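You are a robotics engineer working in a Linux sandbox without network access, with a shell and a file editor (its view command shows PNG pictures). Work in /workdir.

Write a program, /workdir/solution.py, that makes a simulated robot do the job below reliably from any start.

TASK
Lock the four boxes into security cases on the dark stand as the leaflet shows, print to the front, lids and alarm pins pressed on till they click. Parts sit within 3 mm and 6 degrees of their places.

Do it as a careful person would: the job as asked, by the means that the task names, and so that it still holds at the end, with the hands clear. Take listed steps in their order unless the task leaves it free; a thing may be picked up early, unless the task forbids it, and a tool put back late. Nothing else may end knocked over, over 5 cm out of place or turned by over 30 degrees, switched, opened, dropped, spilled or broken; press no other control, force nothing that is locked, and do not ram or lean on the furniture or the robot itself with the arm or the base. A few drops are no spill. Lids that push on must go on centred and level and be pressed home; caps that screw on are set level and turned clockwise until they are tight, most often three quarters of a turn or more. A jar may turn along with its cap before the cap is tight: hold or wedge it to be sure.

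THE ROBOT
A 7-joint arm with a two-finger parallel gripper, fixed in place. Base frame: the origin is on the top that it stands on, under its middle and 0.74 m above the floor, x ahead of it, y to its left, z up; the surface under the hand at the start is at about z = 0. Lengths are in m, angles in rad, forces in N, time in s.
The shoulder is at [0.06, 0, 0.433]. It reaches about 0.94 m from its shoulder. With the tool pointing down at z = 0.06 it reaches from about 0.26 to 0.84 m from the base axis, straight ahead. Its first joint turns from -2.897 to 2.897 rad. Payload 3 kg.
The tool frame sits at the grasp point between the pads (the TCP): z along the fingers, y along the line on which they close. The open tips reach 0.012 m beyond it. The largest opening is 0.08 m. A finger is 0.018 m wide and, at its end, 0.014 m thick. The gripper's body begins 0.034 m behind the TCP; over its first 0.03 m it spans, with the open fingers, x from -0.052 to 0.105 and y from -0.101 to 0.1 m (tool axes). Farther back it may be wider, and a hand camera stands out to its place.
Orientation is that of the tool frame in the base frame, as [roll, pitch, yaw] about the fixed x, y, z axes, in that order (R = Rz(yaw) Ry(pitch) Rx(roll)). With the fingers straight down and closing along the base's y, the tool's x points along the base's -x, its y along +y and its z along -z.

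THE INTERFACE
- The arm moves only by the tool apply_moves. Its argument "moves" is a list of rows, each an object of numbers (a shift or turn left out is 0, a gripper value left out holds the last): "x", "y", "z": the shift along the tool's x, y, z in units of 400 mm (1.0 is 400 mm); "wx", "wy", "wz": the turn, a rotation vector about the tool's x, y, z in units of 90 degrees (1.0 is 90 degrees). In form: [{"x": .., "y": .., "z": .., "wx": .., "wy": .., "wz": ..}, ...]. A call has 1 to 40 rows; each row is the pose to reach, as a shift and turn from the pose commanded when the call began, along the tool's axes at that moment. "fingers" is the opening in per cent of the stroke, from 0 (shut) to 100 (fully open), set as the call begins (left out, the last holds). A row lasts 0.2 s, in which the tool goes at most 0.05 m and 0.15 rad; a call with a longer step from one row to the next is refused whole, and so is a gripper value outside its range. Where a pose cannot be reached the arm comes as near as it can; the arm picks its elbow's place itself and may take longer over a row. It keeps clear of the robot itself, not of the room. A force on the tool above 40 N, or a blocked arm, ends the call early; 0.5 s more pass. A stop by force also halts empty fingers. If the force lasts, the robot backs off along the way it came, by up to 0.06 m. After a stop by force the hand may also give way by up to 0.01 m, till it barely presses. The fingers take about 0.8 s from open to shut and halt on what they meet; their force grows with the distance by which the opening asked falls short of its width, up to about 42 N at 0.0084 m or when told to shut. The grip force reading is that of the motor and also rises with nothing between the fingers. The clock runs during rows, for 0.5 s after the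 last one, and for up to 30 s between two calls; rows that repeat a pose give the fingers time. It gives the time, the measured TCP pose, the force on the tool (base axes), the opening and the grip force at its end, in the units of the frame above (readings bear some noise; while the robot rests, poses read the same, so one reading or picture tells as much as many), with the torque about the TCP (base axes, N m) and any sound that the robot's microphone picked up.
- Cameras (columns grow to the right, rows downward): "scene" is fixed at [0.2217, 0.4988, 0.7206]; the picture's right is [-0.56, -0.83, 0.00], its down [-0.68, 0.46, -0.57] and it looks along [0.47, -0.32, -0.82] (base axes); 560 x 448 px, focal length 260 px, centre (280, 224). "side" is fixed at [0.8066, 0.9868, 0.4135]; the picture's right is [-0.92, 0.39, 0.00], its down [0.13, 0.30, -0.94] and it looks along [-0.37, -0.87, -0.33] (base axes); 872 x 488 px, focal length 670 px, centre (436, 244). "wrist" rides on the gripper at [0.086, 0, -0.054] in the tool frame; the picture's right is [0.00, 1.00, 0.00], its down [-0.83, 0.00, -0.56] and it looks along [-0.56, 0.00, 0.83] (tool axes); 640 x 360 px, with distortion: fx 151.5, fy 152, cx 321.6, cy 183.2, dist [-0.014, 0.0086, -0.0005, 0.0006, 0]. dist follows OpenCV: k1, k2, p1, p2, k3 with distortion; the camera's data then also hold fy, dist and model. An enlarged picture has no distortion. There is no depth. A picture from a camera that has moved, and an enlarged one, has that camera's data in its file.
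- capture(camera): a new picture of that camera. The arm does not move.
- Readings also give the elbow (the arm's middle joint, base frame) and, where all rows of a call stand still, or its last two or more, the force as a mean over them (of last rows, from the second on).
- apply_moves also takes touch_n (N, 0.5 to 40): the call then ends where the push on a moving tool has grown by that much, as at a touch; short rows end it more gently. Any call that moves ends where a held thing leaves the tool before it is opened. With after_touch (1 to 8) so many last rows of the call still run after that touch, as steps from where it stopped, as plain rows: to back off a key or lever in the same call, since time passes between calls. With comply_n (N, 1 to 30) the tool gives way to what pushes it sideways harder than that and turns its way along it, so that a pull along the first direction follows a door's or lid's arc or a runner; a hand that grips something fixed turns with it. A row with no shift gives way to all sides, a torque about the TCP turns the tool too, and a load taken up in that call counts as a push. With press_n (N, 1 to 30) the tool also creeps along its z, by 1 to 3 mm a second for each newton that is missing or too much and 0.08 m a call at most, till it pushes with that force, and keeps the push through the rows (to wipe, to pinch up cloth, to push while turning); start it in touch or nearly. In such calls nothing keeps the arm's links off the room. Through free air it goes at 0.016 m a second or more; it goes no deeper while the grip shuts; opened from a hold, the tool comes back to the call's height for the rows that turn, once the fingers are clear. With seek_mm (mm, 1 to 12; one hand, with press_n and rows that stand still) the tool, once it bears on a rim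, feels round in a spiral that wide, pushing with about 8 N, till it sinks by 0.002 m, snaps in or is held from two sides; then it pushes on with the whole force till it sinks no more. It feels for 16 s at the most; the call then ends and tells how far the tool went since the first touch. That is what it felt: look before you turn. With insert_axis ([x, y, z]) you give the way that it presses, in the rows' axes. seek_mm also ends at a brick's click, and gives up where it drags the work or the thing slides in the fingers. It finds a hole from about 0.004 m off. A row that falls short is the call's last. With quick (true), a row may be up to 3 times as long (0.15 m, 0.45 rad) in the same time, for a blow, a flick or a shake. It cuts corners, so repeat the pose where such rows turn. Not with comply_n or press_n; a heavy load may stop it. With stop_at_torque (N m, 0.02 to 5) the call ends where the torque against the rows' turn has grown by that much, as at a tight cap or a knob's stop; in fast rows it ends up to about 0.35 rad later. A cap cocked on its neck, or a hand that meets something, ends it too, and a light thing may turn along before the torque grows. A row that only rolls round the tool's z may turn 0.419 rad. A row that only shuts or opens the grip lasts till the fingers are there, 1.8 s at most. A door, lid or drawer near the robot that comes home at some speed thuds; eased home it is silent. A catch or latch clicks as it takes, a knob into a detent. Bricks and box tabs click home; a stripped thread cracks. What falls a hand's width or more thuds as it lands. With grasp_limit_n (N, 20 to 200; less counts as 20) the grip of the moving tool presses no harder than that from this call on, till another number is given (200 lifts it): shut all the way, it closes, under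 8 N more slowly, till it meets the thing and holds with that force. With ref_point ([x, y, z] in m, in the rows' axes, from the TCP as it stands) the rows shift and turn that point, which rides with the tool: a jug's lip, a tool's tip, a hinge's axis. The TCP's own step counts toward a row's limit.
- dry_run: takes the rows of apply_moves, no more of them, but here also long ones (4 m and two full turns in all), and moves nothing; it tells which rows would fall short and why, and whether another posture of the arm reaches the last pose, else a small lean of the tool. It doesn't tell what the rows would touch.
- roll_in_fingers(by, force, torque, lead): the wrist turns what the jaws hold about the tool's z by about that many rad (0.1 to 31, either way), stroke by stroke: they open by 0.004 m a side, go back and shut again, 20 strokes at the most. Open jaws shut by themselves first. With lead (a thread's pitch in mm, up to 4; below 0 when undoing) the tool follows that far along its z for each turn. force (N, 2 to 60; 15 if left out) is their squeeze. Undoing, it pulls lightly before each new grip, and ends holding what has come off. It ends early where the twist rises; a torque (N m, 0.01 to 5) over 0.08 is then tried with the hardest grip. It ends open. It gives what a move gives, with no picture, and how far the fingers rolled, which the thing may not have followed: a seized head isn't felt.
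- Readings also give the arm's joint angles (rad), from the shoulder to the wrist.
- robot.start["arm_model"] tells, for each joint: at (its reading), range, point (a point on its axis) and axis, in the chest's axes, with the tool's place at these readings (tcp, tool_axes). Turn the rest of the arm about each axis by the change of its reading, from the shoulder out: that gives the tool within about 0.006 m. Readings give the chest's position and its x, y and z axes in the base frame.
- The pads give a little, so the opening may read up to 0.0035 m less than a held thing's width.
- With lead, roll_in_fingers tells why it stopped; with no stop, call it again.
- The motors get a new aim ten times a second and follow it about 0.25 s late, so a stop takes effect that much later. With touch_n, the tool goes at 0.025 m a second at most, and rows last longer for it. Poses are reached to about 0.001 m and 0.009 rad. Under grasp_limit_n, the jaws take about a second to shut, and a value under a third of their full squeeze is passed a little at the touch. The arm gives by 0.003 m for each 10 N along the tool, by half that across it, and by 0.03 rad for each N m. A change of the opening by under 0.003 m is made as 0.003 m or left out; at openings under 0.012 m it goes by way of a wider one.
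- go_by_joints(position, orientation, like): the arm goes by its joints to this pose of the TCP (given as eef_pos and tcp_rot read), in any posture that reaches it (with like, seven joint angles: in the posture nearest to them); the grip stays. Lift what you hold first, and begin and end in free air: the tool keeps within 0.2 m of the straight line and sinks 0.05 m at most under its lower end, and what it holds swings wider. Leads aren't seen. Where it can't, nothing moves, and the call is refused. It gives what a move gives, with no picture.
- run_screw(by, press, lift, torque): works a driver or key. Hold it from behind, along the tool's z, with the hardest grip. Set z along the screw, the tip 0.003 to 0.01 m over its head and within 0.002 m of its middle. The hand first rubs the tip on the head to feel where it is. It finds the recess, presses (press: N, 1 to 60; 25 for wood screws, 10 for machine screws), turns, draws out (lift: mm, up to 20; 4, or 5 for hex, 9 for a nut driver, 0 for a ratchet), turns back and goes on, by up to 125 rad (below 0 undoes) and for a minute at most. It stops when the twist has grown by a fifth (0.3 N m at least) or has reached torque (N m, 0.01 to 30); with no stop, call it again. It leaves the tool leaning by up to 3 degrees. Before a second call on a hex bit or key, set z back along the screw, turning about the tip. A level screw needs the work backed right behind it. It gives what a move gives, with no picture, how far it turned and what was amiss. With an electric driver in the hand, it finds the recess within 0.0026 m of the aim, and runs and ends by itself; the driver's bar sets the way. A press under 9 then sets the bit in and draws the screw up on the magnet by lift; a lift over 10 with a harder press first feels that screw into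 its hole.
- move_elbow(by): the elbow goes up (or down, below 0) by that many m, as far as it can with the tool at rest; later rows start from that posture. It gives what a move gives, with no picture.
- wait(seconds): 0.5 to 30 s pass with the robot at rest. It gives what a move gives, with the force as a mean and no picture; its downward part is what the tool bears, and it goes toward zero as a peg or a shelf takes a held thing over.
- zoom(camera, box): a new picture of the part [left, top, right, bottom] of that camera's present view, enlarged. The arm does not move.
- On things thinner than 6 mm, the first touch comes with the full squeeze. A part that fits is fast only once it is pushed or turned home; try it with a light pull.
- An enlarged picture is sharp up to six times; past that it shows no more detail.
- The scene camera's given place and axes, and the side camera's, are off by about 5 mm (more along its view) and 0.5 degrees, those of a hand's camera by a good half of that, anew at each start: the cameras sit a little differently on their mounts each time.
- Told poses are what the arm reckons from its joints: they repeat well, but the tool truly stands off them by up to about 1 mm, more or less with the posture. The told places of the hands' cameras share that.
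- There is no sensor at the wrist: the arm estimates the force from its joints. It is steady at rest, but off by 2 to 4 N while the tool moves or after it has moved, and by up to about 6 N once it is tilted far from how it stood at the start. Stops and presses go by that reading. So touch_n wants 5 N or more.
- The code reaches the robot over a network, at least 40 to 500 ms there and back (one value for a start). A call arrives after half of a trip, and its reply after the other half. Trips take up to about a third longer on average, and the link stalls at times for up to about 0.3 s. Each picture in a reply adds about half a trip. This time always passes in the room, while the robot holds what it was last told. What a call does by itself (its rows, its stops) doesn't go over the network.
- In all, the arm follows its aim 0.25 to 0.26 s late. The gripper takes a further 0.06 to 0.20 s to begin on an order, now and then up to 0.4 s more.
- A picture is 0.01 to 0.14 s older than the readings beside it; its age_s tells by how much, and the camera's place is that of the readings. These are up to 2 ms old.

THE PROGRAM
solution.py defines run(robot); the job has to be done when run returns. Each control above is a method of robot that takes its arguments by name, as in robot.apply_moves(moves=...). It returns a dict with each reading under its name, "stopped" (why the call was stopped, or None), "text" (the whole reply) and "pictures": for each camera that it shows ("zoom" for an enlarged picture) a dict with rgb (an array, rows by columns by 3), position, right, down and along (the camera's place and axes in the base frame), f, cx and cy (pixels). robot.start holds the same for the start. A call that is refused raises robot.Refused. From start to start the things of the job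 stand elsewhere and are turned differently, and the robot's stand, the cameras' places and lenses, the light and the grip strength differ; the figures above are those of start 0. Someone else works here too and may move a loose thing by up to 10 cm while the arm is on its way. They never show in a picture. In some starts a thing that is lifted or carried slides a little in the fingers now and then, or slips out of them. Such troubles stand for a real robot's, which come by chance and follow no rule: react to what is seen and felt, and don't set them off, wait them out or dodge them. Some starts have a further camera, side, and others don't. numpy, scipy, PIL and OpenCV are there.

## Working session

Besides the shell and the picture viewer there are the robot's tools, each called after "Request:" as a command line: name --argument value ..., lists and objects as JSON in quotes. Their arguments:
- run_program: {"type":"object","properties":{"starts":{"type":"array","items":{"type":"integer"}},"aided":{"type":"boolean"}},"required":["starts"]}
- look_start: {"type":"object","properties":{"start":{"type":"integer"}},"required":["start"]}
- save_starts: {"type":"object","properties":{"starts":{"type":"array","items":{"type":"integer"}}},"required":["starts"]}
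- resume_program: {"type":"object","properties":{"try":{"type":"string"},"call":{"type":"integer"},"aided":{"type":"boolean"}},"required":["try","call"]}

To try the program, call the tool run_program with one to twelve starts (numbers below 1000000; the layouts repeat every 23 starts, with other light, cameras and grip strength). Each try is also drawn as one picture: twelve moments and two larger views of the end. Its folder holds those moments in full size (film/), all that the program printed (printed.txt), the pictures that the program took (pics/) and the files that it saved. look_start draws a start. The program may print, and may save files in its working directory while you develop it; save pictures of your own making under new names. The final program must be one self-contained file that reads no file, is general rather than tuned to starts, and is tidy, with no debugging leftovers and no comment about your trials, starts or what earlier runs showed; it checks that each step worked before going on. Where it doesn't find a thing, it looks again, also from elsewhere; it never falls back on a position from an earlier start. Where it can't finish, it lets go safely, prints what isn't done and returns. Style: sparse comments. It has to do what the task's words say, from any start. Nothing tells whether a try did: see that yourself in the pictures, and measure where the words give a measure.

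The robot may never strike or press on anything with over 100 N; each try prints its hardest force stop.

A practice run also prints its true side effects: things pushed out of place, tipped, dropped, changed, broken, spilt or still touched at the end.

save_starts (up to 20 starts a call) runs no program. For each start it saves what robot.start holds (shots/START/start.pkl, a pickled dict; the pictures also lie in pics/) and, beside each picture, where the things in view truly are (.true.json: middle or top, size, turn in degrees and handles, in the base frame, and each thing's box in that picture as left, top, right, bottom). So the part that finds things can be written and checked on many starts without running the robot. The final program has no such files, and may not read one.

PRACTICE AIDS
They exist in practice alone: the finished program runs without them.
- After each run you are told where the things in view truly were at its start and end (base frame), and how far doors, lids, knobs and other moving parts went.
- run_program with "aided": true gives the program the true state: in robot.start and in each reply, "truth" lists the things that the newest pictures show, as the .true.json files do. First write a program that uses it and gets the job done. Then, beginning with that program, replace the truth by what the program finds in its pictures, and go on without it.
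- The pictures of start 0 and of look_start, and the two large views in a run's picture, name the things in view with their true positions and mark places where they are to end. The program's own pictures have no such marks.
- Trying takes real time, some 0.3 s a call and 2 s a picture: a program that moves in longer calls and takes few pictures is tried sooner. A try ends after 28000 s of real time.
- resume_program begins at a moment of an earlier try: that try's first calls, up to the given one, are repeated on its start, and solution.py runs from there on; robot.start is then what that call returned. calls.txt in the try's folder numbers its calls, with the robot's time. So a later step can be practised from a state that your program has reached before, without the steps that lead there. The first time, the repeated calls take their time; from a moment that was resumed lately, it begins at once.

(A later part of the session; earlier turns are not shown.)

```bash
cd /workdir; cat src/p9_job.py
```

```text
# ---------------------------------------------------------------- the job

HOVER, LIFT, PATIENCE = .04, .07, 12
ORDER = (CASES['wide'], CASES['tall'], BOXES['tall'], BOXES['wide'], LIDS['wide'], LIDS['tall'], PIN)
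NUDGES = ((0, 0), (.0015, 0), (-.0015, 0), (.003, 0), (-.003, 0), (0, .0012), (0, -.0012))


class Step:
    """Where a part is to go: its pose in its seat (or on the table), and how deep it goes in.

    A final step is one that the leaflet shows; the others only set a part down for a while.
    """

    def __init__(self, kind, seat, spot, depth=0, final=False):
        self.kind, self.seat, self.spot, self.depth, self.final = kind, seat, spot, depth, final
        self.press = final and kind in (PIN, *LIDS.values())
        # The fingers do not fit into a case, so a box slides the last of its way.
        self.slide = .0225 if final and kind in BOXES.values() else 0
        self.entry = depth - self.slide

    def home(self):
        return self.seat.T @ self.spot if self.seat else self.spot

    def release(self):
        return raised(self.home(), self.slide)

    def guides(self, part):
        """Whether the part has gone in far enough to fall into place."""
        D = inv(self.home()) @ part.T
        return self.final and np.linalg.norm(D[:2, 3]) < .004 and D[2, 3] < self.depth - .004

    def holds(self, part):
        """Whether the part is in this place, or lacks only the last push."""
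        D = inv(self.home()) @ part.T
        height, lean = (self.depth + .002, .14) if self.press else (.005 if self.slide else .0035, .06)
        return (np.linalg.norm(D[:2, 3]) < .004 and abs(D[2, 3]) < height and np.arccos(min(D[2, 2], 1)) < lean
                and (self.kind is PIN or abs(yaw_of(D)) < .1))


class Plan:
    """The cheapest grip for taking a part to a step, given the ratings of all grips at both ends."""

    def __init__(self, part, step, grips, take, put, skew=np.eye(4)):
        total = grips.cost + take[0] + put[0] + .1 * np.fmax(np.abs(take[2] - put[2]).max(1) - 1.5, 0)
        total += sum(np.abs(grips.T - T)[:, :3, :3].max((1, 2)) < .2 for T in part.bad_grips)
        g = total.argmin()
        self.part, self.step, self.cost = part, step, total[g]
        self.choice, self.width, self.opening = grips.T[g], grips.width[g], grips.opening[g]
        self.grip, self.q_take, self.q_put = inv(part.T) @ take[1][g], take[2][g], put[2][g]
        self.tightness = put[0][g] if np.isfinite(self.cost) else -1
        self.held = inv(take[1][g]) @ skew @ part.T
        self.spin = inv(step.release()) @ put[1][g] @ self.held


class Planner:
    """Decides which part goes where next, and by which grip."""

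    def __init__(self, scene):
        self.scene, self.grips = scene, {kind: Grips.holding(kind) for kind in ORDER}

    def loose(self, kind):
        return [t for t in self.scene.known() if t.kind is kind and not t.fitted and t.troubles < PATIENCE]

    def steps(self, kind):
        """The places for the parts of a kind, as far as the steps before them are done."""
        def fitted(wanted):
            return [t for t in self.scene.things if t.kind is wanted and t.fitted]

        if kind is PIN:
            return [Step(kind, lid, frame((a + HOLE_OUT, 0, CAP)), SHANK, True)
                    for size, (a, _, _) in HALVES.items() for lid in fitted(LIDS[size])]
        size = kind.name.split()[0]
        if kind is CASES[size]:
            return [Step(kind, self.scene.stand, frame((x, ROWS[size], POCKET_FLOOR)), STAND_TOP - POCKET_FLOOR, True)
                    for x in COLUMNS]
        if kind is BOXES[size]:
            return [Step(kind, case, frame(FLOOR * Z), HALVES[size][2] - FLOOR, True) for case in fitted(CASES[size])]
        return [Step(kind, box.seat, frame(HALVES[size][2] * Z), PLUG, True) for box in fitted(BOXES[size])]

    def open_steps(self, kind):
        placed = [t.T for t in self.scene.things if t.kind is kind and t.fitted]
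        return [s for s in self.steps(kind) if all(apart(T, s.home())[0] > .03 for T in placed)]

    def plans(self, parts, steps, most):
        grips, scene = self.grips[steps[0].kind], self.scene
        takes = [grips.rate(p.T, LIFT, scene.room(p), most) for p in parts]
        room = scene.room(*[p for p in parts if p.stray])
        puts = [grips.rate(s.release(), max(s.entry + .025, HOVER), room, most) for s in steps]
        return [[Plan(p, s, grips, take, put) for p, take in zip(parts, takes)] for s, put in zip(steps, puts)]

    def share_out(self, parts, steps):
        """Pairs parts with like steps, and gives the plan for the tightest place, which is best done first."""
        n = min(len(parts), len(steps))
        pairings = [list(zip(rows, columns)) for rows in itertools.combinations(range(len(steps)), n)
                    for columns in itertools.permutations(range(len(parts)), n)]
        for most in (.4, 1.4, np.inf):
            table = self.plans(parts, steps, most)
            best = min(([table[i][j] for i, j in pairs] for pairs in pairings),
                       key=lambda plans: sum(min(p.cost, 100) ** 2 for p in plans))
            if max(p.cost for p in best) < most + .4:
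                break
        return max(best, key=lambda p: p.tightness)

    def choose(self, steps):
        """The next move toward these like steps. Parts that have strayed come first, by way of the table if need be."""
        kind, stand = steps[0].kind, self.scene.stand
        for part in (p for other in ORDER if other is not kind for p in self.loose(other) if p.stray):
            if Blocks.of((-.14, .14, -.085, .085, 0, .2)).at(stand.T).gap(part.kind.hull.at(part.T)) < 0:
                return self.regrasp(part)
        parts = self.loose(kind)
        if stray := next((p for p in parts if p.stray), None):
            plan = self.share_out([stray], steps)
            return plan if plan.cost < 2.5 else self.regrasp(stray, steps, plan)
        if kind is CASES['tall'] and (plan := self.make_way(steps)):
            return plan
        plan = self.share_out(parts, steps)
        return plan if np.isfinite(plan.cost) else self.regrasp(min(parts, key=lambda p: p.troubles), steps)

    def pockets(self, part):
        """The free places for a part in its tray."""
        scene, kind = self.scene, part.kind
        steps = [Step(kind, tray, frame(spot), SHANK if kind is PIN else .012)
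                 for tray in scene.trays.values() for other, spot in tray.kind.parts if other is kind]
        return [s for s in steps if kind.hull.at(raised(s.home(), s.depth)).gap(scene.room(part, s.seat)) > .002]

    def perches(self, part, up):
        """Places to set a part down with that side up: on the table, or a pin in its rack."""
        scene, kind, steps = self.scene, part.kind, []
        if kind is PIN and up[2] > .5:
            return self.pockets(part)
        for spot, yaw in itertools.product(scene.free_spots(), np.arange(8) * np.pi / 4):
            T = frame(turn=(yaw + yaw_of(scene.stand.T)) * Z) @ upright(up)
            corners = kind.hull.at(T).corners()
            T[:3, 3] = spot - np.r_[(corners.min(0) + corners.max(0))[:2] / 2, corners[:, 2].min()]
            steps.append(Step(kind, None, T))
        standing = Blocks.join([MOUNT] + [t.kind.hull.at(t.T) for t in scene.known(part)])
        return [s for s in steps if kind.hull.at(s.home()).gap(standing) > .012]

    def reach_for(self, part, room):
        """Rates the grips on a part. One that lies too far out is gripped askew, and turns as the fingers shut."""
        middle = part.middle()
        for angle in (0, .08, .16, .24):
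            skew = frame(middle + .03 * angle * Z, angle * unit(np.cross(middle - SHOULDER, Z))) @ frame(-middle)
            take = self.grips[part.kind].rate(skew @ part.T, LIFT, room, np.inf)
            if np.isfinite(take[0]).any():
                break
        return take, skew

    def regrasp(self, part, steps=(), direct=None):
        """A plan that sets a part down where it is easier to take to these steps, or the direct one if as good."""
        kind, grips, room = part.kind, self.grips[part.kind], self.scene.room(part)
        take, skew = self.reach_for(part, room)
        options = [(direct.cost, direct)] if direct else []
        # Last of all, a part that cannot be turned where it lies is taken to an easier place as it is.
        present = max(SIDES, key=lambda up: up @ part.T[2, :3])
        for rank, up in enumerate([*kind.rests] + [present] * all(rest @ present < .5 for rest in kind.rests)):
            plans = [Plan(part, s, grips, take, grips.rate(s.home(), s.depth + HOVER, room, np.inf, take[0], 50), skew)
                     for s in self.perches(part, up)]
            for plan in sorted((p for p in plans if np.isfinite(p.cost)), key=lambda p: p.cost)[:4]:
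                later = Thing(kind, plan.step.home())
                later.stray = True
                onward = min(row[0].cost for row in self.imagine([part], [later], steps, 4)) if steps else 0
                options.append((.5 + plan.cost + min(onward, 6 + rank) + rank, plan))
            if any(cost < 3 + rank for cost, _ in options):
                break
        cost, plan = min(options, key=lambda o: o[0], default=(np.inf, None))
        if not np.isfinite(cost):
            part.troubles += 3
            raise Trouble(f'no grip on the {kind.name}')
        return plan

    def imagine(self, gone, come, steps, most):
        """The plans for the first thing that would come, were the others there too and some things gone."""
        things = self.scene.things
        self.scene.things = [t for t in things if t not in gone] + come
        table = self.plans(come[:1], steps, most)
        self.scene.things = things
        return table

    def make_way(self, blockers):
        """Moves to the emptied side of the case tray the wide lids that the tall cases would bar the hand from."""
        scene, kind = self.scene, LIDS['wide']
        tray, cases = scene.trays['case tray'], [t for t in scene.things if t.kind is blockers[0].kind and not t.fitted]
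        steps = [Step(kind, t, frame(HALVES['wide'][2] * Z), PLUG, True)
                 for t in scene.things if t.kind is CASES['wide'] and t.fitted]
        spots = [Step(kind, tray, frame((x, -.035, .016 + PLUG), yaw * Z))
                 for x in (.1, .04, -.02, -.08) for yaw in (np.pi / 2, -np.pi / 2)]

        def later(lid, T, most):
            come = [Thing(kind, T)] + [Thing(b.kind, b.home()) for b in blockers]
            return max((row[0].cost for row in self.imagine([lid] + cases, come, steps, most)), default=0)

        for lid in self.loose(kind):
            if lid.seat is not tray and later(lid, lid.T, .8) > .8:
                free = [s for s in spots if kind.hull.at(s.home()).gap(scene.room(lid, tray)) > .005]
                for most in (.6, np.inf) if free else ():
                    for plan in sorted((row[0] for row in self.plans([lid], free, most)), key=lambda p: p.cost):
                        if plan.cost < most and later(lid, plan.step.home(), most) < most:
                            return plan
                if lid.stray:
                    return self.regrasp(lid, steps)
        return None

    def pull_out(self):
        """A plan that slides the empty stand out a little, if a pin's place is too near the trunk for the hand."""
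        scene, stand = self.scene, self.scene.stand
        holes = np.array([(x + HALVES[size][0] + HOLE_OUT, y, 0) for size, y in ROWS.items() for x in COLUMNS])

        def lack(T):
            return (.155 - np.linalg.norm((place(T, holes) - SHOULDER)[..., :2], axis=-1).min(-1)).clip(0)

        if lack(stand.T) < .012 or stand.troubles > 2 or len(scene.family(stand)) > 1:
            return None
        x, y, turn = np.reshape(np.meshgrid(*[np.linspace(-1, 1, 11)] * 3), (3, -1, 1))
        goals = stand.T @ frame(.03 * (x * X + y * Y), .15 * turn * Z)
        gaps = STAND.hull.at(goals).gap(Blocks.join([t.kind.hull.at(t.T) for t in scene.known(stand)]))
        change = np.where(x * x + y * y < 1.3, x * x + y * y + turn * turn, np.inf)[:, 0]
        cost = 300 * lack(goals) + squeeze(gaps, .005, .015) + change / 2
        grips, step = Grips.sliding(), Step(STAND, None, goals[cost.argmin()])
        take, put = (grips.rate(T, HOVER, scene.room(stand), np.inf) for T in (stand.T, step.home()))
        plan = Plan(stand, step, grips, take, put)
        return plan if np.isfinite(cost.min() + plan.cost) else None

    def way_down(self, plan, held, q, back):
        """A plan that sets down the part that is in the hand, or puts it back into its tray."""
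        part, room = plan.part, self.scene.room(plan.part)
        grip = Grips(part.kind, [(inv(held), plan.width, 0)], .012)
        take = np.zeros(1), [part.T @ inv(held)], q[None]
        for steps in [self.pockets(part)] * back + [self.perches(part, up) for up in part.kind.rests]:
            plans = [Plan(part, s, grip, take, grip.rate(s.home(), s.depth + HOVER, room, np.inf)) for s in steps]
            if plans and np.isfinite((best := min(plans, key=lambda p: p.cost)).cost):
                return best
        raise Trouble(f'no place to set the {part.kind.name} down')


class Job:
    def __init__(self, robot):
        self.arm = Arm(robot)
        self.scene = Scene(robot, self.arm)
        self.planner = Planner(self.scene)
        self.plan = self.held = None
        self.doubt, self.moved, self.snags = False, False, 0

    def approach(self, part, grip, q, opening):
        """Takes the hand over a part and looks at it once more; gives the tool's pose at the part."""
        arm, scene = self.arm, self.scene
        arm.travel(part.T @ grip, q, HOVER, scene.room())
        if apart(arm.T, part.T @ grip)[0] > HOVER + .05:
            arm.glide(raised(part.T @ grip, HOVER + .02), opening)
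        if arm.width < opening - .003:
            arm.grip(opening)
        view = scene.look_at(part)
        if not any(scene.find(view, part, spread) for spread in (SHIFTED, FAR_OFF)):
            raise Moved(f'the {part.kind.name} is not where it was')
        return part.T @ grip

    def grasp(self, plan):
        """Shuts the fingers on a thing; false, with the hand drawn back, if they miss it."""
        arm, part = self.arm, plan.part
        tool = self.approach(part, plan.grip, plan.q_take, plan.opening)
        way = unit(Z - tool[2, 1] * tool[:3, 1])
        arm.glide(frame((.02 + .01 * part.stray) * way) @ tool, plan.opening)
        if abs(arm.width - plan.opening) > .003:
            arm.grip(plan.opening)
        if arm.feel(tool, .005, 9) or apart(arm.T, tool)[0] < .0025:
            arm.grip(0)
            if -.004 < arm.width - plan.width < .003:
                return True
            arm.grip(plan.opening)
        arm.rise(.03, way)
        return False

    def pick(self, plan):
        if not self.grasp(plan):
            self.scene.lose(plan.part)
            raise Trouble(f'the fingers missed the {plan.part.kind.name}')
        self.held, self.arm.least_width = plan.held, max(plan.width - .006, plan.width / 3)
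        plan.part.seat, self.snags = None, 0

    def slide(self, plan):
        """Draws the stand over the table; where it ends is seen afterwards."""
        arm, stand = self.arm, plan.part
        self.plan, self.doubt = plan, True
        stand.troubles += 1
        if self.grasp(plan):
            if arm.follow(steady(arm.aim, plan.step.home() @ plan.grip, .0015)):
                stand.T = plan.step.home()
            arm.grip(plan.opening)

    def sight_in(self, plan, trust):
        """Sees how the part lies in the fingers and where its seat is; gives the tool's pose that joins them."""
        arm, scene, part, step = self.arm, self.scene, plan.part, plan.step
        part.T = arm.T @ self.held
        view = scene.look(np.concatenate([place(part.T, part.kind.edges), place(step.home(), part.kind.edges)]), .02)
        if not scene.find_held(view, part, trust) and step.final:
            raise Trouble(f'the {part.kind.name} is not seen in the fingers')
        self.held = inv(arm.T) @ part.T
        if step.seat and not scene.align([view], step.seat.root()):
            raise Moved(f'the {step.seat.root().kind.name} is not where it was')
        if step.seat and step.seat.kind.zones:
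            scene.find(view, step.seat, SEATED)
        return step.release() @ plan.spin @ inv(self.held)

    def press(self, tool, clicks):
        """Pushes harder and harder, by aiming beyond the tool's pose at home, till one more click is heard."""
        arm = self.arm
        for beyond in (.005, .0075, .0105):
            if arm.clicks > clicks or not arm.follow(steady(arm.aim, raised(tool, -beyond), .003)):
                break
        arm.follow(steady(arm.aim, raised(tool, .001), .005))

    def lower(self, tool, step):
        """Lowers the held part into its seat, short of the last push; false if it catches at the mouth."""
        arm, entry = self.arm, step.entry
        above, inside = raised(tool, entry + .004), raised(tool, entry - .004 if entry else -.002)
        arm.glide(raised(tool, entry + .016))
        load = arm.force[2]
        free = arm.follow(steady(arm.aim, above, .005) + steady(above, inside, .002), touch_n=8)
        free = free and not (step.slide and arm.force[2] > load + 3.5)
        if free and entry > PLUG:
            free = arm.feel(raised(tool, .002 * step.press), .005, 16 if step.press else 10)
        # A part that is well in is not pulled back, for it could take its seat along.
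        return free or not entry or entry - (arm.T - tool)[2, 3] > min(.45 * entry, .015)

    def put(self, plan):
        arm, scene, part, step = self.arm, self.scene, plan.part, plan.step
        entry, tool = step.entry, step.release() @ plan.spin @ inv(self.held)
        arm.travel(tool, plan.q_put, entry + .02, scene.room(part), part.kind.hull.at(self.held))
        if apart(arm.T, tool)[0] > entry + .045:
            arm.glide(raised(tool, entry + .025))
        clicks = arm.clicks
        for along, across in NUDGES:
            tool = self.sight_in(plan, 0 if along or across else .05)
            tool[:3, 3] += along * unit(np.cross(tool[:3, 1], Z)) + across * tool[:3, 1]
            if self.lower(tool, step):
                break
            arm.glide(raised(tool, entry + .02))
        else:
            raise Trouble(f'the {part.kind.name} does not go in')
        if step.press and apart(arm.T, tool)[0] < .006:
            self.press(tool, clicks)
        arm.grip(plan.opening)
        part.T, part.seat, part.stray, self.held = step.home(), step.seat, step.home()[2, 2] < .9, None
        part.fitted = step.press and arm.clicks > clicks
        arm.rise(HOVER)
        if not (part.fitted or step.press and part.kind is PIN):
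            self.check(part, step)

    def check(self, part, step):
        """Looks whether the part that was let go is in its place."""
        scene, view = self.scene, self.scene.look_at(part)
        spreads = (SNUG, PLACED) if step.final else (STANDING,)
        if not any(scene.find(view, part, spread) and (step.holds(part) or not step.final) for spread in spreads):
            scene.lose(part)
            raise Trouble(f'the {part.kind.name} did not end in its place')
        if step.final and not step.press:
            part.T, part.fitted = step.home(), True

    def push_home(self, part, step):
        """Presses a lid or pin that lies in its place with the shut fingertips."""
        arm, pushes = self.arm, Grips.pressing(part.kind)
        part.T = step.home()
        rating = pushes.rate(part.T, HOVER, self.scene.room(part), np.inf)
        self.plan = plan = Plan(part, step, pushes, rating, rating)
        if not np.isfinite(plan.cost):
            raise Trouble(f'no room to press the {part.kind.name}')
        arm.grip(0)
        arm.travel(part.T @ plan.grip, plan.q_take, HOVER, self.scene.room())
        tool, clicks = part.T @ plan.grip, arm.clicks
        arm.glide(raised(tool, step.depth + .004))
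        if arm.feel(raised(tool, .002), .003, 16) or apart(arm.T, tool)[0] < .005:
            self.press(tool, clicks)
        arm.rise(HOVER)
        if arm.clicks == clicks:
            raise Trouble(f'the {part.kind.name} does not click')

    def set_down(self):
        """Frees the hand: at a fit place if that works, else by letting go at the first touch below."""
        self.snags += 1
        if self.snags > 2:
            return self.let_go()
        # When the stand has moved, a place that seemed free on the table may not be.
        self.plan = self.planner.way_down(self.plan, self.held, self.arm.q, self.moved and self.plan.step.final)
        self.put(self.plan)

    def let_go(self):
        arm, part = self.arm, self.plan.part
        arm.feel(raised(arm.aim, -arm.aim[2, 3]), .005, 6)
        arm.grip(self.plan.opening)
        part.T, self.held = arm.T @ self.held, None
        self.scene.lose(part)

    def advance(self):
        """Does the next thing; false when nothing is left that can be done."""
        scene, planner = self.scene, self.planner
        if self.held is not None:
            self.set_down()
        elif lost := next((t for t in scene.things if t.lost and t.troubles < PATIENCE), None):
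            if not scene.track_down(lost):
                lost.troubles += 4
                print(f'the {lost.kind.name} is not found')
        elif self.doubt:
            self.doubt = False
            scene.review(scene.go_aloft())
        elif plan := planner.pull_out():
            self.slide(plan)
        elif steps := next((s for kind in ORDER if planner.loose(kind) and (s := planner.open_steps(kind))), None):
            for part, step in itertools.product(planner.loose(steps[0].kind), steps):
                if step.holds(part):
                    if step.press:
                        self.push_home(part, step)
                    part.T, part.seat, part.fitted, part.stray = step.home(), step.seat, True, False
                    return True
            self.plan = planner.choose(steps)
            self.plan.part.troubles += not self.plan.step.final
            self.pick(self.plan)
            self.put(self.plan)
        else:
            return False
        return True

    def recover(self, trouble):
        """Takes stock after a step that did not work."""
        arm, least = self.arm, self.arm.least_width
        arm.least_width, self.doubt, self.moved = -1, True, isinstance(trouble, Moved)
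        arm.follow([arm.aim])
        slipped = self.held is not None and arm.width <= least
        if self.plan:
            self.plan.part.troubles += 1
            self.plan.part.bad_grips += [self.plan.choice] * (not slipped)
        if self.held is not None:
            self.plan.part.T, arm.least_width = arm.T @ self.held, -1 if slipped else least
        if slipped:
            part, step, self.held = self.plan.part, self.plan.step, None
            if step.guides(part):
                part.T, part.seat = step.home(), step.seat
            else:
                self.scene.lose(part)

    def work(self):
        self.scene.survey()
        for _ in range(150):
            try:
                if not self.advance():
                    return
            except (Trouble, self.arm.robot.Refused) as trouble:
                print(trouble)
                self.recover(trouble)

    def stand_clear(self):
        """Lets go of anything still held, as low down as it can, and takes the hand up."""
        self.arm.least_width = -1
        if self.held is not None:
            self.let_go()
        self.arm.rise(.1)

    def undone(self):
        fitted = [t.kind for t in self.scene.things if t.fitted]
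        counts = {kind.name: (4 if kind is PIN else 2) - fitted.count(kind) for kind in ORDER}
        return ', '.join(f'{count} x {name}' for name, count in counts.items() if count)


def run(robot):
    job = Job(robot)
    for stage in (job.work, job.stand_clear):
        try:
            stage()
        except Exception as error:
            print(f'Stopped: {error}')
    print(f'Not in place: {job.undone()}.' if job.undone() else 'All four boxes are locked in their cases.')
```

```bash
cd /workdir; cat src/p2_things.py src/p6_hunt.py
```

```text
# ---------------------------------------------------------------- the things

WALL, FLOOR, TAB, TAB_HALF, HOLE_OUT, CAP, PLUG = .003, .004, .022, .01, .011, .014, .007
STAND_TOP, POCKET_FLOOR, PLAY = .026, .008, .00075
HEAD, HEAD_RADIUS, SHANK, SHANK_RADIUS = .0155, .0094, .0315, .0022
HALVES = {'tall': (.025, .02, .102), 'wide': (.041, .017, .07)}
ROWS, COLUMNS = {'wide': -.04, 'tall': .04}, (-.07, .055)


def ring(x0, x1, y0, y1, z):
    corners = [(x0, y0, z), (x1, y0, z), (x1, y1, z), (x0, y1, z)]
    return list(zip(corners, corners[1:] + corners[:1]))


def uprights(x0, x1, y0, y1, z0, z1):
    return [((x, y, z0), (x, y, z1)) for x in (x0, x1) for y in (y0, y1)]


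def cuboid(*b):
    return ring(*b[:5]) + ring(*b[:4], b[5]) + uprights(*b)


def circle(x, z, radius, n=16):
    a = np.linspace(0, 2 * np.pi, n + 1)
    points = np.c_[x + radius * np.cos(a) / np.cos(np.pi / n), radius * np.sin(a) / np.cos(np.pi / n), z + 0 * a]
    return list(zip(points, points[1:]))


class Kind:
    """A shape: edges that show, solids that hide, and a hull to keep clear of.

    Parts also have zones to grip (bounds, closing axes, depths of the fingertips), rests (directions that
    may point up when they are set down, best first), and some have rounds (cylinders whose outlines show),
    a hue (degrees, least saturation), or pale patches of print.
    """

    def __init__(self, name, edges, solids, hull=None, zones=(), rests=(), rounds=(), hue=None, patches=None):
        self.name, self.zones, self.rests = name, zones, rests
        self.rounds, self.hue, self.patches = rounds, hue, patches
        self.edges = np.reshape(edges, (-1, 2, 3)).astype(float)
        heights = self.edges[..., 2]
        self.tops = self.edges[heights.min(1) > heights.max(initial=0) - (.0035 if rounds else .002)]
        self.solids = solids if isinstance(solids, Blocks) else Blocks.of(*solids)
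        self.hull = Blocks.of(*hull) if hull else self.solids

    @staticmethod
    def group(members):
        """One shape made of (kind, pose) pairs."""
        whole = Kind(members[0][0].name, np.concatenate([place(T, kind.edges) for kind, T in members]),
                     Blocks.join([kind.solids.at(T) for kind, T in members]))
        whole.tops = np.concatenate([place(T, kind.tops) for kind, T in members])
        return whole


def case_kind(size):
    a, b, h = HALVES[size]
    block, body = (a, a + TAB, -TAB_HALF, TAB_HALF, h - TAB, h - .0002), (-a, a, -b, b, 0, h)
    bar, u, v = .0033, a + .0003, b + .0003
    rim = [(-u, u, -v, bar - v), (-u, u, v - bar, v), (-u, bar - u, -v, v), (u - bar, u, -v, v)]
    posts = [(x, x + bar, y, y + bar, 0, h - WALL) for x in (-u, u - bar) for y in (-v, v - bar)]
    edges = cuboid(*block) + circle(a + HOLE_OUT, h, .0046) + [e for p in posts for e in uprights(*p)]
    for z in (h, h - WALL):
        edges += ring(-u, u, -v, v, z) + ring(bar - u, u - bar, bar - v, v - bar, z)
    dips = (.016, .012, .0095)
    zones = [(body, (0, 1, 2), dips), ((-a,) + block[1:], (0,), dips)]
    solids = [block] + posts + [r + (h - WALL, h) for r in rim]
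    return Kind(size + ' case', edges, solids, [body, block], zones, (Z, X, Y, -Y))


def box_kind(size):
    a, b, h = np.array(HALVES[size]) - (.0045, .0045, .013)
    u, v = a - .0003, b - (.0005 if size == 'wide' else .0002)
    body, seen = (-a, a, -b, b, 0, h), (-u, u, -v, v, .0003, h - .0003)
    hue, *lines = {'tall': ((268, .15), (.012, .06, .0665), (.0165, .0495, .0565), (.01, .0165, .0215)),
                   'wide': ((212, .3), (.0295, .0395, .047), (.0185, .0275, .0355), (.017, .0085, .016))}[size]
    patches = Blocks.of(*[(-w, w, -b - .002, .002 - b, z0, z1) for w, z0, z1 in lines],
                        (-.016, .016, b - .002, b + .002, .007, .025))
    zones = [(body, (0, 1, 2), (.012, .0095))]
    return Kind(size + ' box', cuboid(*seen), [seen], [body], zones, (Z, X, -X, Y, -Y), hue=hue, patches=patches)


def lid_kind(size):
    a, b, _ = HALVES[size]
    cap, tab = (-a, a, -b, b, 0, CAP), (a, a + TAB, -TAB_HALF, TAB_HALF, 0, CAP)
    seen = (.0005 - a, a - .0005, .0005 - b, b - .0005, .0004, CAP - .0004)
    plug = (WALL - a, a - WALL, WALL - b, b - WALL, -PLUG, 0)
    edges = cuboid(*seen) + cuboid(*tab) + cuboid(*plug)
    edges += circle(a + HOLE_OUT, CAP, .0048) + circle(a + HOLE_OUT, 0, .003)
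    zones = [(cap, (1,), (.012,)), (tab, (1,), (.012,)),
             ((-a,) + tab[1:], (0,), (.012,)), (plug[:5] + (CAP,), (2,), (.012,))]
    return Kind(size + ' lid', edges, [seen, tab, plug], [cap, tab, plug], zones, (Z, X))


def drum(radius, z0, z1):
    a, b = radius * np.cos(np.pi / 16), radius * np.sin(np.pi / 16) + .0003
    return [Blocks.of((-a, a, -b, b, z0, z1)).at(frame(turn=k * np.pi / 8 * Z)) for k in range(8)]


def pin_kind():
    r, s, shoulder, flat = HEAD_RADIUS, SHANK_RADIUS, HEAD - .0032, .0061
    head, shank = (-r, r, -r, r, 0, HEAD), (-s, s, -s, s, -SHANK, 0)
    edges = circle(0, HEAD, flat) + circle(0, shoulder, r, 32) + circle(0, 0, r, 32)
    zones = [(head, (1,), (.013, .016)), (head, (2,), (.0062,)), (shank[:5] + (-.002,), (1,), (.008, .004))]
    return Kind('pin', edges, Blocks.join(drum(r, 0, shoulder) + drum(flat, 0, HEAD)), [head, shank], zones, (Z, X),
                [(r, 0, shoulder), (s, .002 - SHANK, 0)], hue=(0, .3))


def pocketed(slab, pockets):
    """The solids of a slab with rows of pockets (x0, x1, y0, y1, floor) in it."""
    x0, x1, y0, y1, _, top = slab
    solids, done = [(*slab[:5], pockets[0][4])], y0
    for row in sorted({p[2:4] for p in pockets}):
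        cuts = [x0, *sorted(x for p in pockets if p[2:4] == row for x in p[:2]), x1]
        solids.append((x0, x1, done, row[0], 0, top))
        solids += [(*cuts[k:k + 2], row[0] - .001, row[1] + .001, 0, top) for k in range(0, len(cuts), 2)]
        done = row[1]
    return solids + [(x0, x1, done, y1, 0, top)]


def stand_kind():
    slab = (-.13, .13, -.075, .075, 0, STAND_TOP)
    edges, pockets = cuboid(*slab)[4:], []
    for (size, y), x in itertools.product(ROWS.items(), COLUMNS):
        a, b = np.add(HALVES[size][:2], PLAY + .002)
        pockets.append((x - a, x + a, y - b, y + b, POCKET_FLOOR))
        edges += ring(*pockets[-1][:4], STAND_TOP)
        edges += ring(x - a + .002, x + a - .002, y - b + .002, y + b - .002, STAND_TOP - .003)
    return Kind('stand', edges, pocketed(slab, pockets), [slab])


def tray_kind(name, slabs, parts):
    pockets = []
    for part, (x, y, _) in parts[:4]:
        a, b = part.hull.half[0, :2] + (-.0015 if part in LIDS.values() else .0025)
        pockets.append((x - a, x + a, y - b, y + b, .004))
    edges = [e for s in slabs for e in ring(*s[:4], s[5])] + [e for p in pockets for e in ring(*p[:4], slabs[0][5])]
    tray = Kind(name, edges, pocketed(slabs[0], pockets) + slabs[1:], slabs)
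    tray.tops, tray.parts = tray.edges[:4 * len(slabs)], parts
    return tray


def leaflet_kind():
    lean = frame(turn=1.075 * X)
    board = Blocks.of((-.21, .21, 0, .3, -.004, 0)).at(lean)
    leaflet = Kind('leaflet', place(lean, np.array(ring(-.21, .21, 0, .3, 0))), board)
    leaflet.tops = leaflet.edges
    return leaflet


CASES, BOXES, LIDS = ({size: make(size) for size in HALVES} for make in (case_kind, box_kind, lid_kind))
PIN, STAND, LEAFLET = pin_kind(), stand_kind(), leaflet_kind()
TRAYS = [
    tray_kind('box tray', [(-.106, .106, -.082, .068, 0, .016), (-.106, .106, -.128, -.082, 0, .037)],
              [(BOXES[s], (x, y, .004)) for s, y in ROWS.items() for x in (-.05, .05)]
              + [(PIN, (x, -.105, .037)) for x in (-.075, -.025, .025, .075)]),
    tray_kind('case tray', [(-.119, .119, -.07, .07, 0, .016)],
              [(CASES[s], (x, y, .004)) for s, y in ROWS.items() for x in (-.0735, .0515)]),
    tray_kind('lid tray', [(-.12, .12, -.065, .065, 0, .012)],
              [(LIDS[s], (x, y, .012)) for s, y in ROWS.items() for x in (-.0735, .0515)]),
]


class Thing:
    """Something on the table, with its pose and the thing that it sits in."""

    def __init__(self, kind, T, seat=None):
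        self.kind, self.T, self.seat = kind, T, seat
        self.fitted = self.lost = self.stray = False
        self.troubles, self.bad_grips = 0, []

    def within(self, other):
        return self is other or (self.seat is not None and self.seat.within(other))

    def middle(self):
        return place(self.T, self.kind.hull.T[0, :3, 3])

    def root(self):
        return self if self.seat is None else self.seat.root()


# ---------------------------------------------------------------- finding a part that lies anyhow

CELL, BINS = .004, 12
FLIPS = np.array([np.diag(d) for d in ((1, 1, 1, 1), (-1, -1, 1, 1), (1, -1, -1, 1), (-1, 1, -1, 1))])


def directions(n):
    """Unit vectors in all directions, n to an eighth of a turn."""
    ticks = np.array(list(itertools.product(range(-n, n + 1), repeat=3)))
    return unit(np.tan(ticks[np.abs(ticks).max(1) == n] * np.pi / 4 / n))


def upright(up):
    """The least turn that makes this direction point up."""
    return frame(turn=np.arccos(np.clip(up[2], -1, 1)) * unit(np.cross(up + 1e-9 * X, Z)))


def silhouette(view, blocks):
    mask = np.zeros(view.rgb.shape[:2], np.uint8)
    for corners in place(inv(view.T), blocks.corners()).reshape(-1, 8, 3):
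        if corners[:, 2].min() > .005:
            cv2.fillConvexPoly(mask, cv2.convexHull(view.pixels(corners).astype(np.int32)), 1)
    return mask


class Clues:
    """What a view shows of a kind of part, leaving out what the known things account for."""

    def __init__(self, view, kind, known):
        self.view, self.hiders = view, Blocks.join([view.hand, MOUNT] + [t.kind.solids.at(t.T) for t in known])
        lines = np.zeros(view.rgb.shape[:2], np.uint8)
        for thing in known:
            s = Sighting(view, thing.kind, thing.T, self.hiders)
            for u, along in zip(*s.trace(thing.T)):
                cv2.line(lines, np.rint(u - 3 * along).astype(int), np.rint(u + 3 * along).astype(int), 1, 3)
        self.fresh = 1 - lines.astype(np.float32)
        smooth = cv2.GaussianBlur(view.rgb.astype(np.float32), (0, 0), .8)
        hue, self.vivid, _ = cv2.split(cv2.cvtColor(smooth, cv2.COLOR_RGB2HSV))
        if kind.hue is not None:
            twins = silhouette(view, Blocks.join([t.kind.solids.at(t.T) for t in known if t.kind is kind]))
            alike = np.abs((hue - kind.hue[0] + 180) % 360 - 180) < 24
            self.tint = alike * ((self.vivid - kind.hue[1]) / .17).clip(0, 1) * (1 - .6 * twins)

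    def support(self, kind, T):
        """The length of edge, and of colour, that speaks for a pose less that against it; and the length in view."""
        s = Sighting(self.view, kind, T, self.hiders)
        if not s.share:
            return np.zeros(2)
        uv, along = s.trace(T)
        weight = s.step * (.3 + .7 * read(self.fresh, uv)[:, 0])
        merit = weight @ (dot(read(self.view.field, uv), doubled(along)) - .3)
        if kind.hue is not None:
            core = silhouette(self.view, Blocks(kind.hull.T[:1], kind.hull.half[:1] * .7).at(T))
            merit += weight.sum() * min((self.tint * core).sum() / max(core.sum(), 1) - .45, 0)
        return np.array([merit, weight.sum()])

    def contrast(self, kind, T):
        """How much more of the part's colour lies just inside its outline than just outside."""
        mask, bare = silhouette(self.view, kind.solids.at(T)), silhouette(self.view, self.view.hand) == 0
        depths = [cv2.distanceTransform(side, cv2.DIST_L2, 3) for side in (mask, 1 - mask)]
        inside, outside = (self.tint[bare & (depth > 1.5) & (depth < 7)] for depth in depths)
        return (inside.sum() - outside.sum()) / max(len(inside), len(outside), 1)

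    def print_match(self, kind, T):
        """How well the pale patches on a box's front and back agree with its print."""
        half, view, total = kind.hull.half[0], self.view, 0
        for side in (1, -1):
            x, z = np.meshgrid(*[np.arange(.003 - h, h - .002, .002) for h in half[::2]])
            points = np.stack([x, side * half[1] + 0 * x, z + half[2]], -1).reshape(-1, 3)
            facing = side * unit(place(inv(T), view.T[:3, 3]) - points.mean(0))[1]
            points = points[view.holds(view.project(T, points)) & ~self.hiders.hide(view.T[:3, 3], place(T, points))]
            if facing > .15 and len(points) > 40:
                inked = kind.patches.distances(points).min(1) < 0
                vivid = read(self.vivid, view.project(T, points))[:, 0]
                if 0 < inked.mean() < 1:
                    total -= facing * len(points) / x.size * np.corrcoef(inked, vivid)[0, 1]
        return total

    def volume(self, cells, ways, tinted):
        """For each way that an edge may run, and last for the colour: how well each cell is borne out, in per cent."""
        view, eye = self.view, self.view.T[:3, 3]
        local = place(inv(view.T), cells).astype(np.float32)
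        uv = view.pixels(local)
        seen = view.holds(uv) & (local[..., 2] > .03)
        hiders = self.hiders.near(np.linspace(eye, cells.mean((0, 1, 2)), 8), .25)
        hidden = [hiders.hide(eye, level.reshape(-1, 3), .003).reshape(level.shape[:2])
                  for level in cells[::2, ::2, ::2]]
        seen &= ~np.repeat(hidden, 2, 0).repeat(2, 1).repeat(2, 2)
        u, v = np.moveaxis(np.where(seen[..., None], uv + .5, 0).astype(int), -1, 0)
        size = 2 * int(.7 * CELL * view.f / np.median(local[..., 2]) + .5) + 1
        disc, angles = cv2.getStructuringElement(cv2.MORPH_ELLIPSE, (size, size)), np.arange(BINS) * np.pi / BINS
        maps = [cv2.dilate((view.field @ d).clip(0) ** 4 * (.35 + .65 * self.fresh), disc)
                for d in doubled(np.c_[np.cos(angles), np.sin(angles)]).astype(np.float32)]
        found, slope = (100 * np.dstack(maps)).astype(np.int8)[v, u], local[..., :2] / local[..., 2:]
        layers = []
        for way in (ways @ view.T[:3, :3]).astype(np.float32):
            angle = np.arctan2(way[1] - slope[..., 1] * way[2], way[0] - slope[..., 0] * way[2])
            bins = np.rint(angle * BINS / np.pi).astype(int) % BINS
            layers.append(np.take_along_axis(found, bins[..., None], -1)[..., 0])
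        return np.where(seen, layers + [(100 * self.tint[v, u] if tinted else 0 * u).astype(np.int8)], np.int8(25))


def rough_poses(clues, kind, centre, radius, ceiling):
    """Poses of a part, its foot under the ceiling and its middle within the radius, that the views bear out best."""
    corners, ways = kind.hull.corners(), directions(2)[:49]
    middle = (corners.min(0) + corners.max(0)) / 2
    rim = int(np.linalg.norm(corners - middle, axis=1).max() / CELL) + 2
    n, levels = 2 * (int(radius / CELL) + rim), int(ceiling / CELL) + 1
    ticks = np.arange(n) - n // 2
    k = np.meshgrid(np.arange(levels + 2 * rim + levels % 2), ticks, ticks, indexing='ij')
    cells = np.stack(k[::-1], -1) * CELL + centre * (1, 1, 0)
    volume = sum((c.volume(cells, ways, kind.hue is not None) for c in clues), np.int16([-40 * len(clues)]))
    volume = volume.reshape(len(ways) + 1, -1) // len(clues)
    inner = np.minimum(*(np.minimum(a, -a) for a in k[1:]))[:levels].ravel() > rim - n // 2
    first, last = np.flatnonzero(inner)[[0, -1]]
    barred, found = np.where(inner, 0, -9999).astype(np.int16)[first:last], []
    body = Blocks(kind.hull.T[:1], kind.hull.half[:1] / 2).corners().repeat(2, 0)
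    ups = directions(4)
    for up in ups[(ups[:, :2].min(1) >= 0) & (ups[:, 1] * (kind is PIN) == 0) | (kind.hue is None)]:
        eye = middle + .3 * up + 1e-6 * X
        points, along = (np.concatenate(a) for a in zip(*[dots(e[None], .002) for e in outline(kind, eye)]))
        keep = np.flatnonzero(~kind.solids.hide(eye, points) & (np.abs(along @ up) < .9))
        keep = keep[np.unique(np.c_[points[keep] // .007, np.abs(along[keep]).argmax(1)], axis=0, return_index=True)[1]]
        points, along = np.concatenate([points[keep], body[:99 * (kind.hue is not None)]]), along[keep]
        for yaw in np.arange(36) * np.pi / 18:
            T = frame(turn=yaw * Z) @ upright(up)
            T[:3, 3] = np.r_[-place(T, middle)[:2], -place(T, corners)[:, 2].min()]
            offsets = np.rint(place(T, points) / CELL).astype(int) @ (1, n, n * n)
            layers = np.full(len(points), -1)
            layers[:len(along)] = np.abs(along @ T[:3, :3].T @ ways.T).argmax(1)
            total = barred.copy()
            for layer, offset in zip(layers, offsets):
                total += volume[layer, first + offset:last + offset]
            found.append((total.max() / len(points) ** .5, frame(cells.reshape(-1, 3)[first + total.argmax()]) @ T))
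    return [T for _, T in sorted(found, key=lambda f: -f[0])]


def refine(clues, kind, T):
    """The pose near T that fits all views best."""
    centre, sigma = kind.hull.T[0], np.array([.004] * 3 + [.1, .1, .001 if kind is PIN else .1])
    wide = max(6, np.mean([.006 * c.view.f / apart(c.view.T, T @ centre)[0] for c in clues]))
    for reach in ((wide, .65 * wide), (.45 * wide, 2, 1.5)):
        sightings = [s for c in clues if (s := Sighting(c.view, kind, T, c.hiders)).share]
        if sightings:
            def poses(x):
                return [T @ centre @ frame(x[:3], x[3:]) @ inv(centre)] * len(sightings)

            T = poses(adjust(sightings, poses, sigma, np.zeros(6), reach))[0]
    return T


def credit(clues, kind, T):
    """How much the views speak for a pose: as a length of edge, and as a score from 0 to 1."""
    merit, length = sum(c.support(kind, T) for c in clues)
    return merit, .3 + merit / max(length, .04 * len(clues))


def soundness(kind, T, solids):
    """How well a part would rest on the solids: 0 deep inside them, and less than 1 in the air."""
    # An upright pin stands in a hole, which the solids leave out, so only its head counts.
    count = 1 if kind is PIN and T[2, 2] > .95 and T[2, 3] > SHANK else None
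    gap = Blocks(kind.hull.T[:count], kind.hull.half[:count]).at(T).gap(solids)
    return np.interp(gap, (-.011, -.004, .003, .009), (0, 1, 1, .6))


def hunt(clues, kind, solids, centre, radius, ceiling, guesses):
    """The likeliest pose of a part that rests on the solids, and its score."""
    def judged(T):
        T = refine(clues, kind, T)
        (merit, score), weight = credit(clues, kind, T), soundness(kind, T, solids)
        return merit * weight, T, score * (weight > .3)

    starts, middle = [], kind.hull.T[0]
    for T in rough_poses(clues, kind, centre, radius, ceiling)[:600]:
        gaps = [apart(T @ middle, S @ middle) for S in starts]
        if len(starts) < 30 and all(d > .007 or a > .3 for d, a in gaps) and sum(d < .025 for d, _ in gaps) < 10:
            starts.append(T)
    found = sorted(map(judged, starts + guesses), key=lambda f: -f[0])
    changes = np.concatenate([FLIPS[1:], frame(SIDES * .0035), frame(turn=SIDES * .15)])
    for _ in range(2):
        found = sorted(found + [judged(T) for T in found[0][1] @ middle @ changes @ inv(middle)], key=lambda f: -f[0])
    return found[0][1:]


def right_way_up(clues, kind, T):
    """Of the poses in which a box has the same outline, the one that its print shows; and whether that is plain."""
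    middle = kind.hull.T[0]
    poses = T @ middle @ FLIPS @ inv(middle)
    matches = np.array([sum(c.print_match(kind, P) for c in clues) for P in poses])
    second, best = np.sort(matches)[-2:]
    return poses[matches.argmax()], best > max(1.6 * second, second + .3, .4)
```

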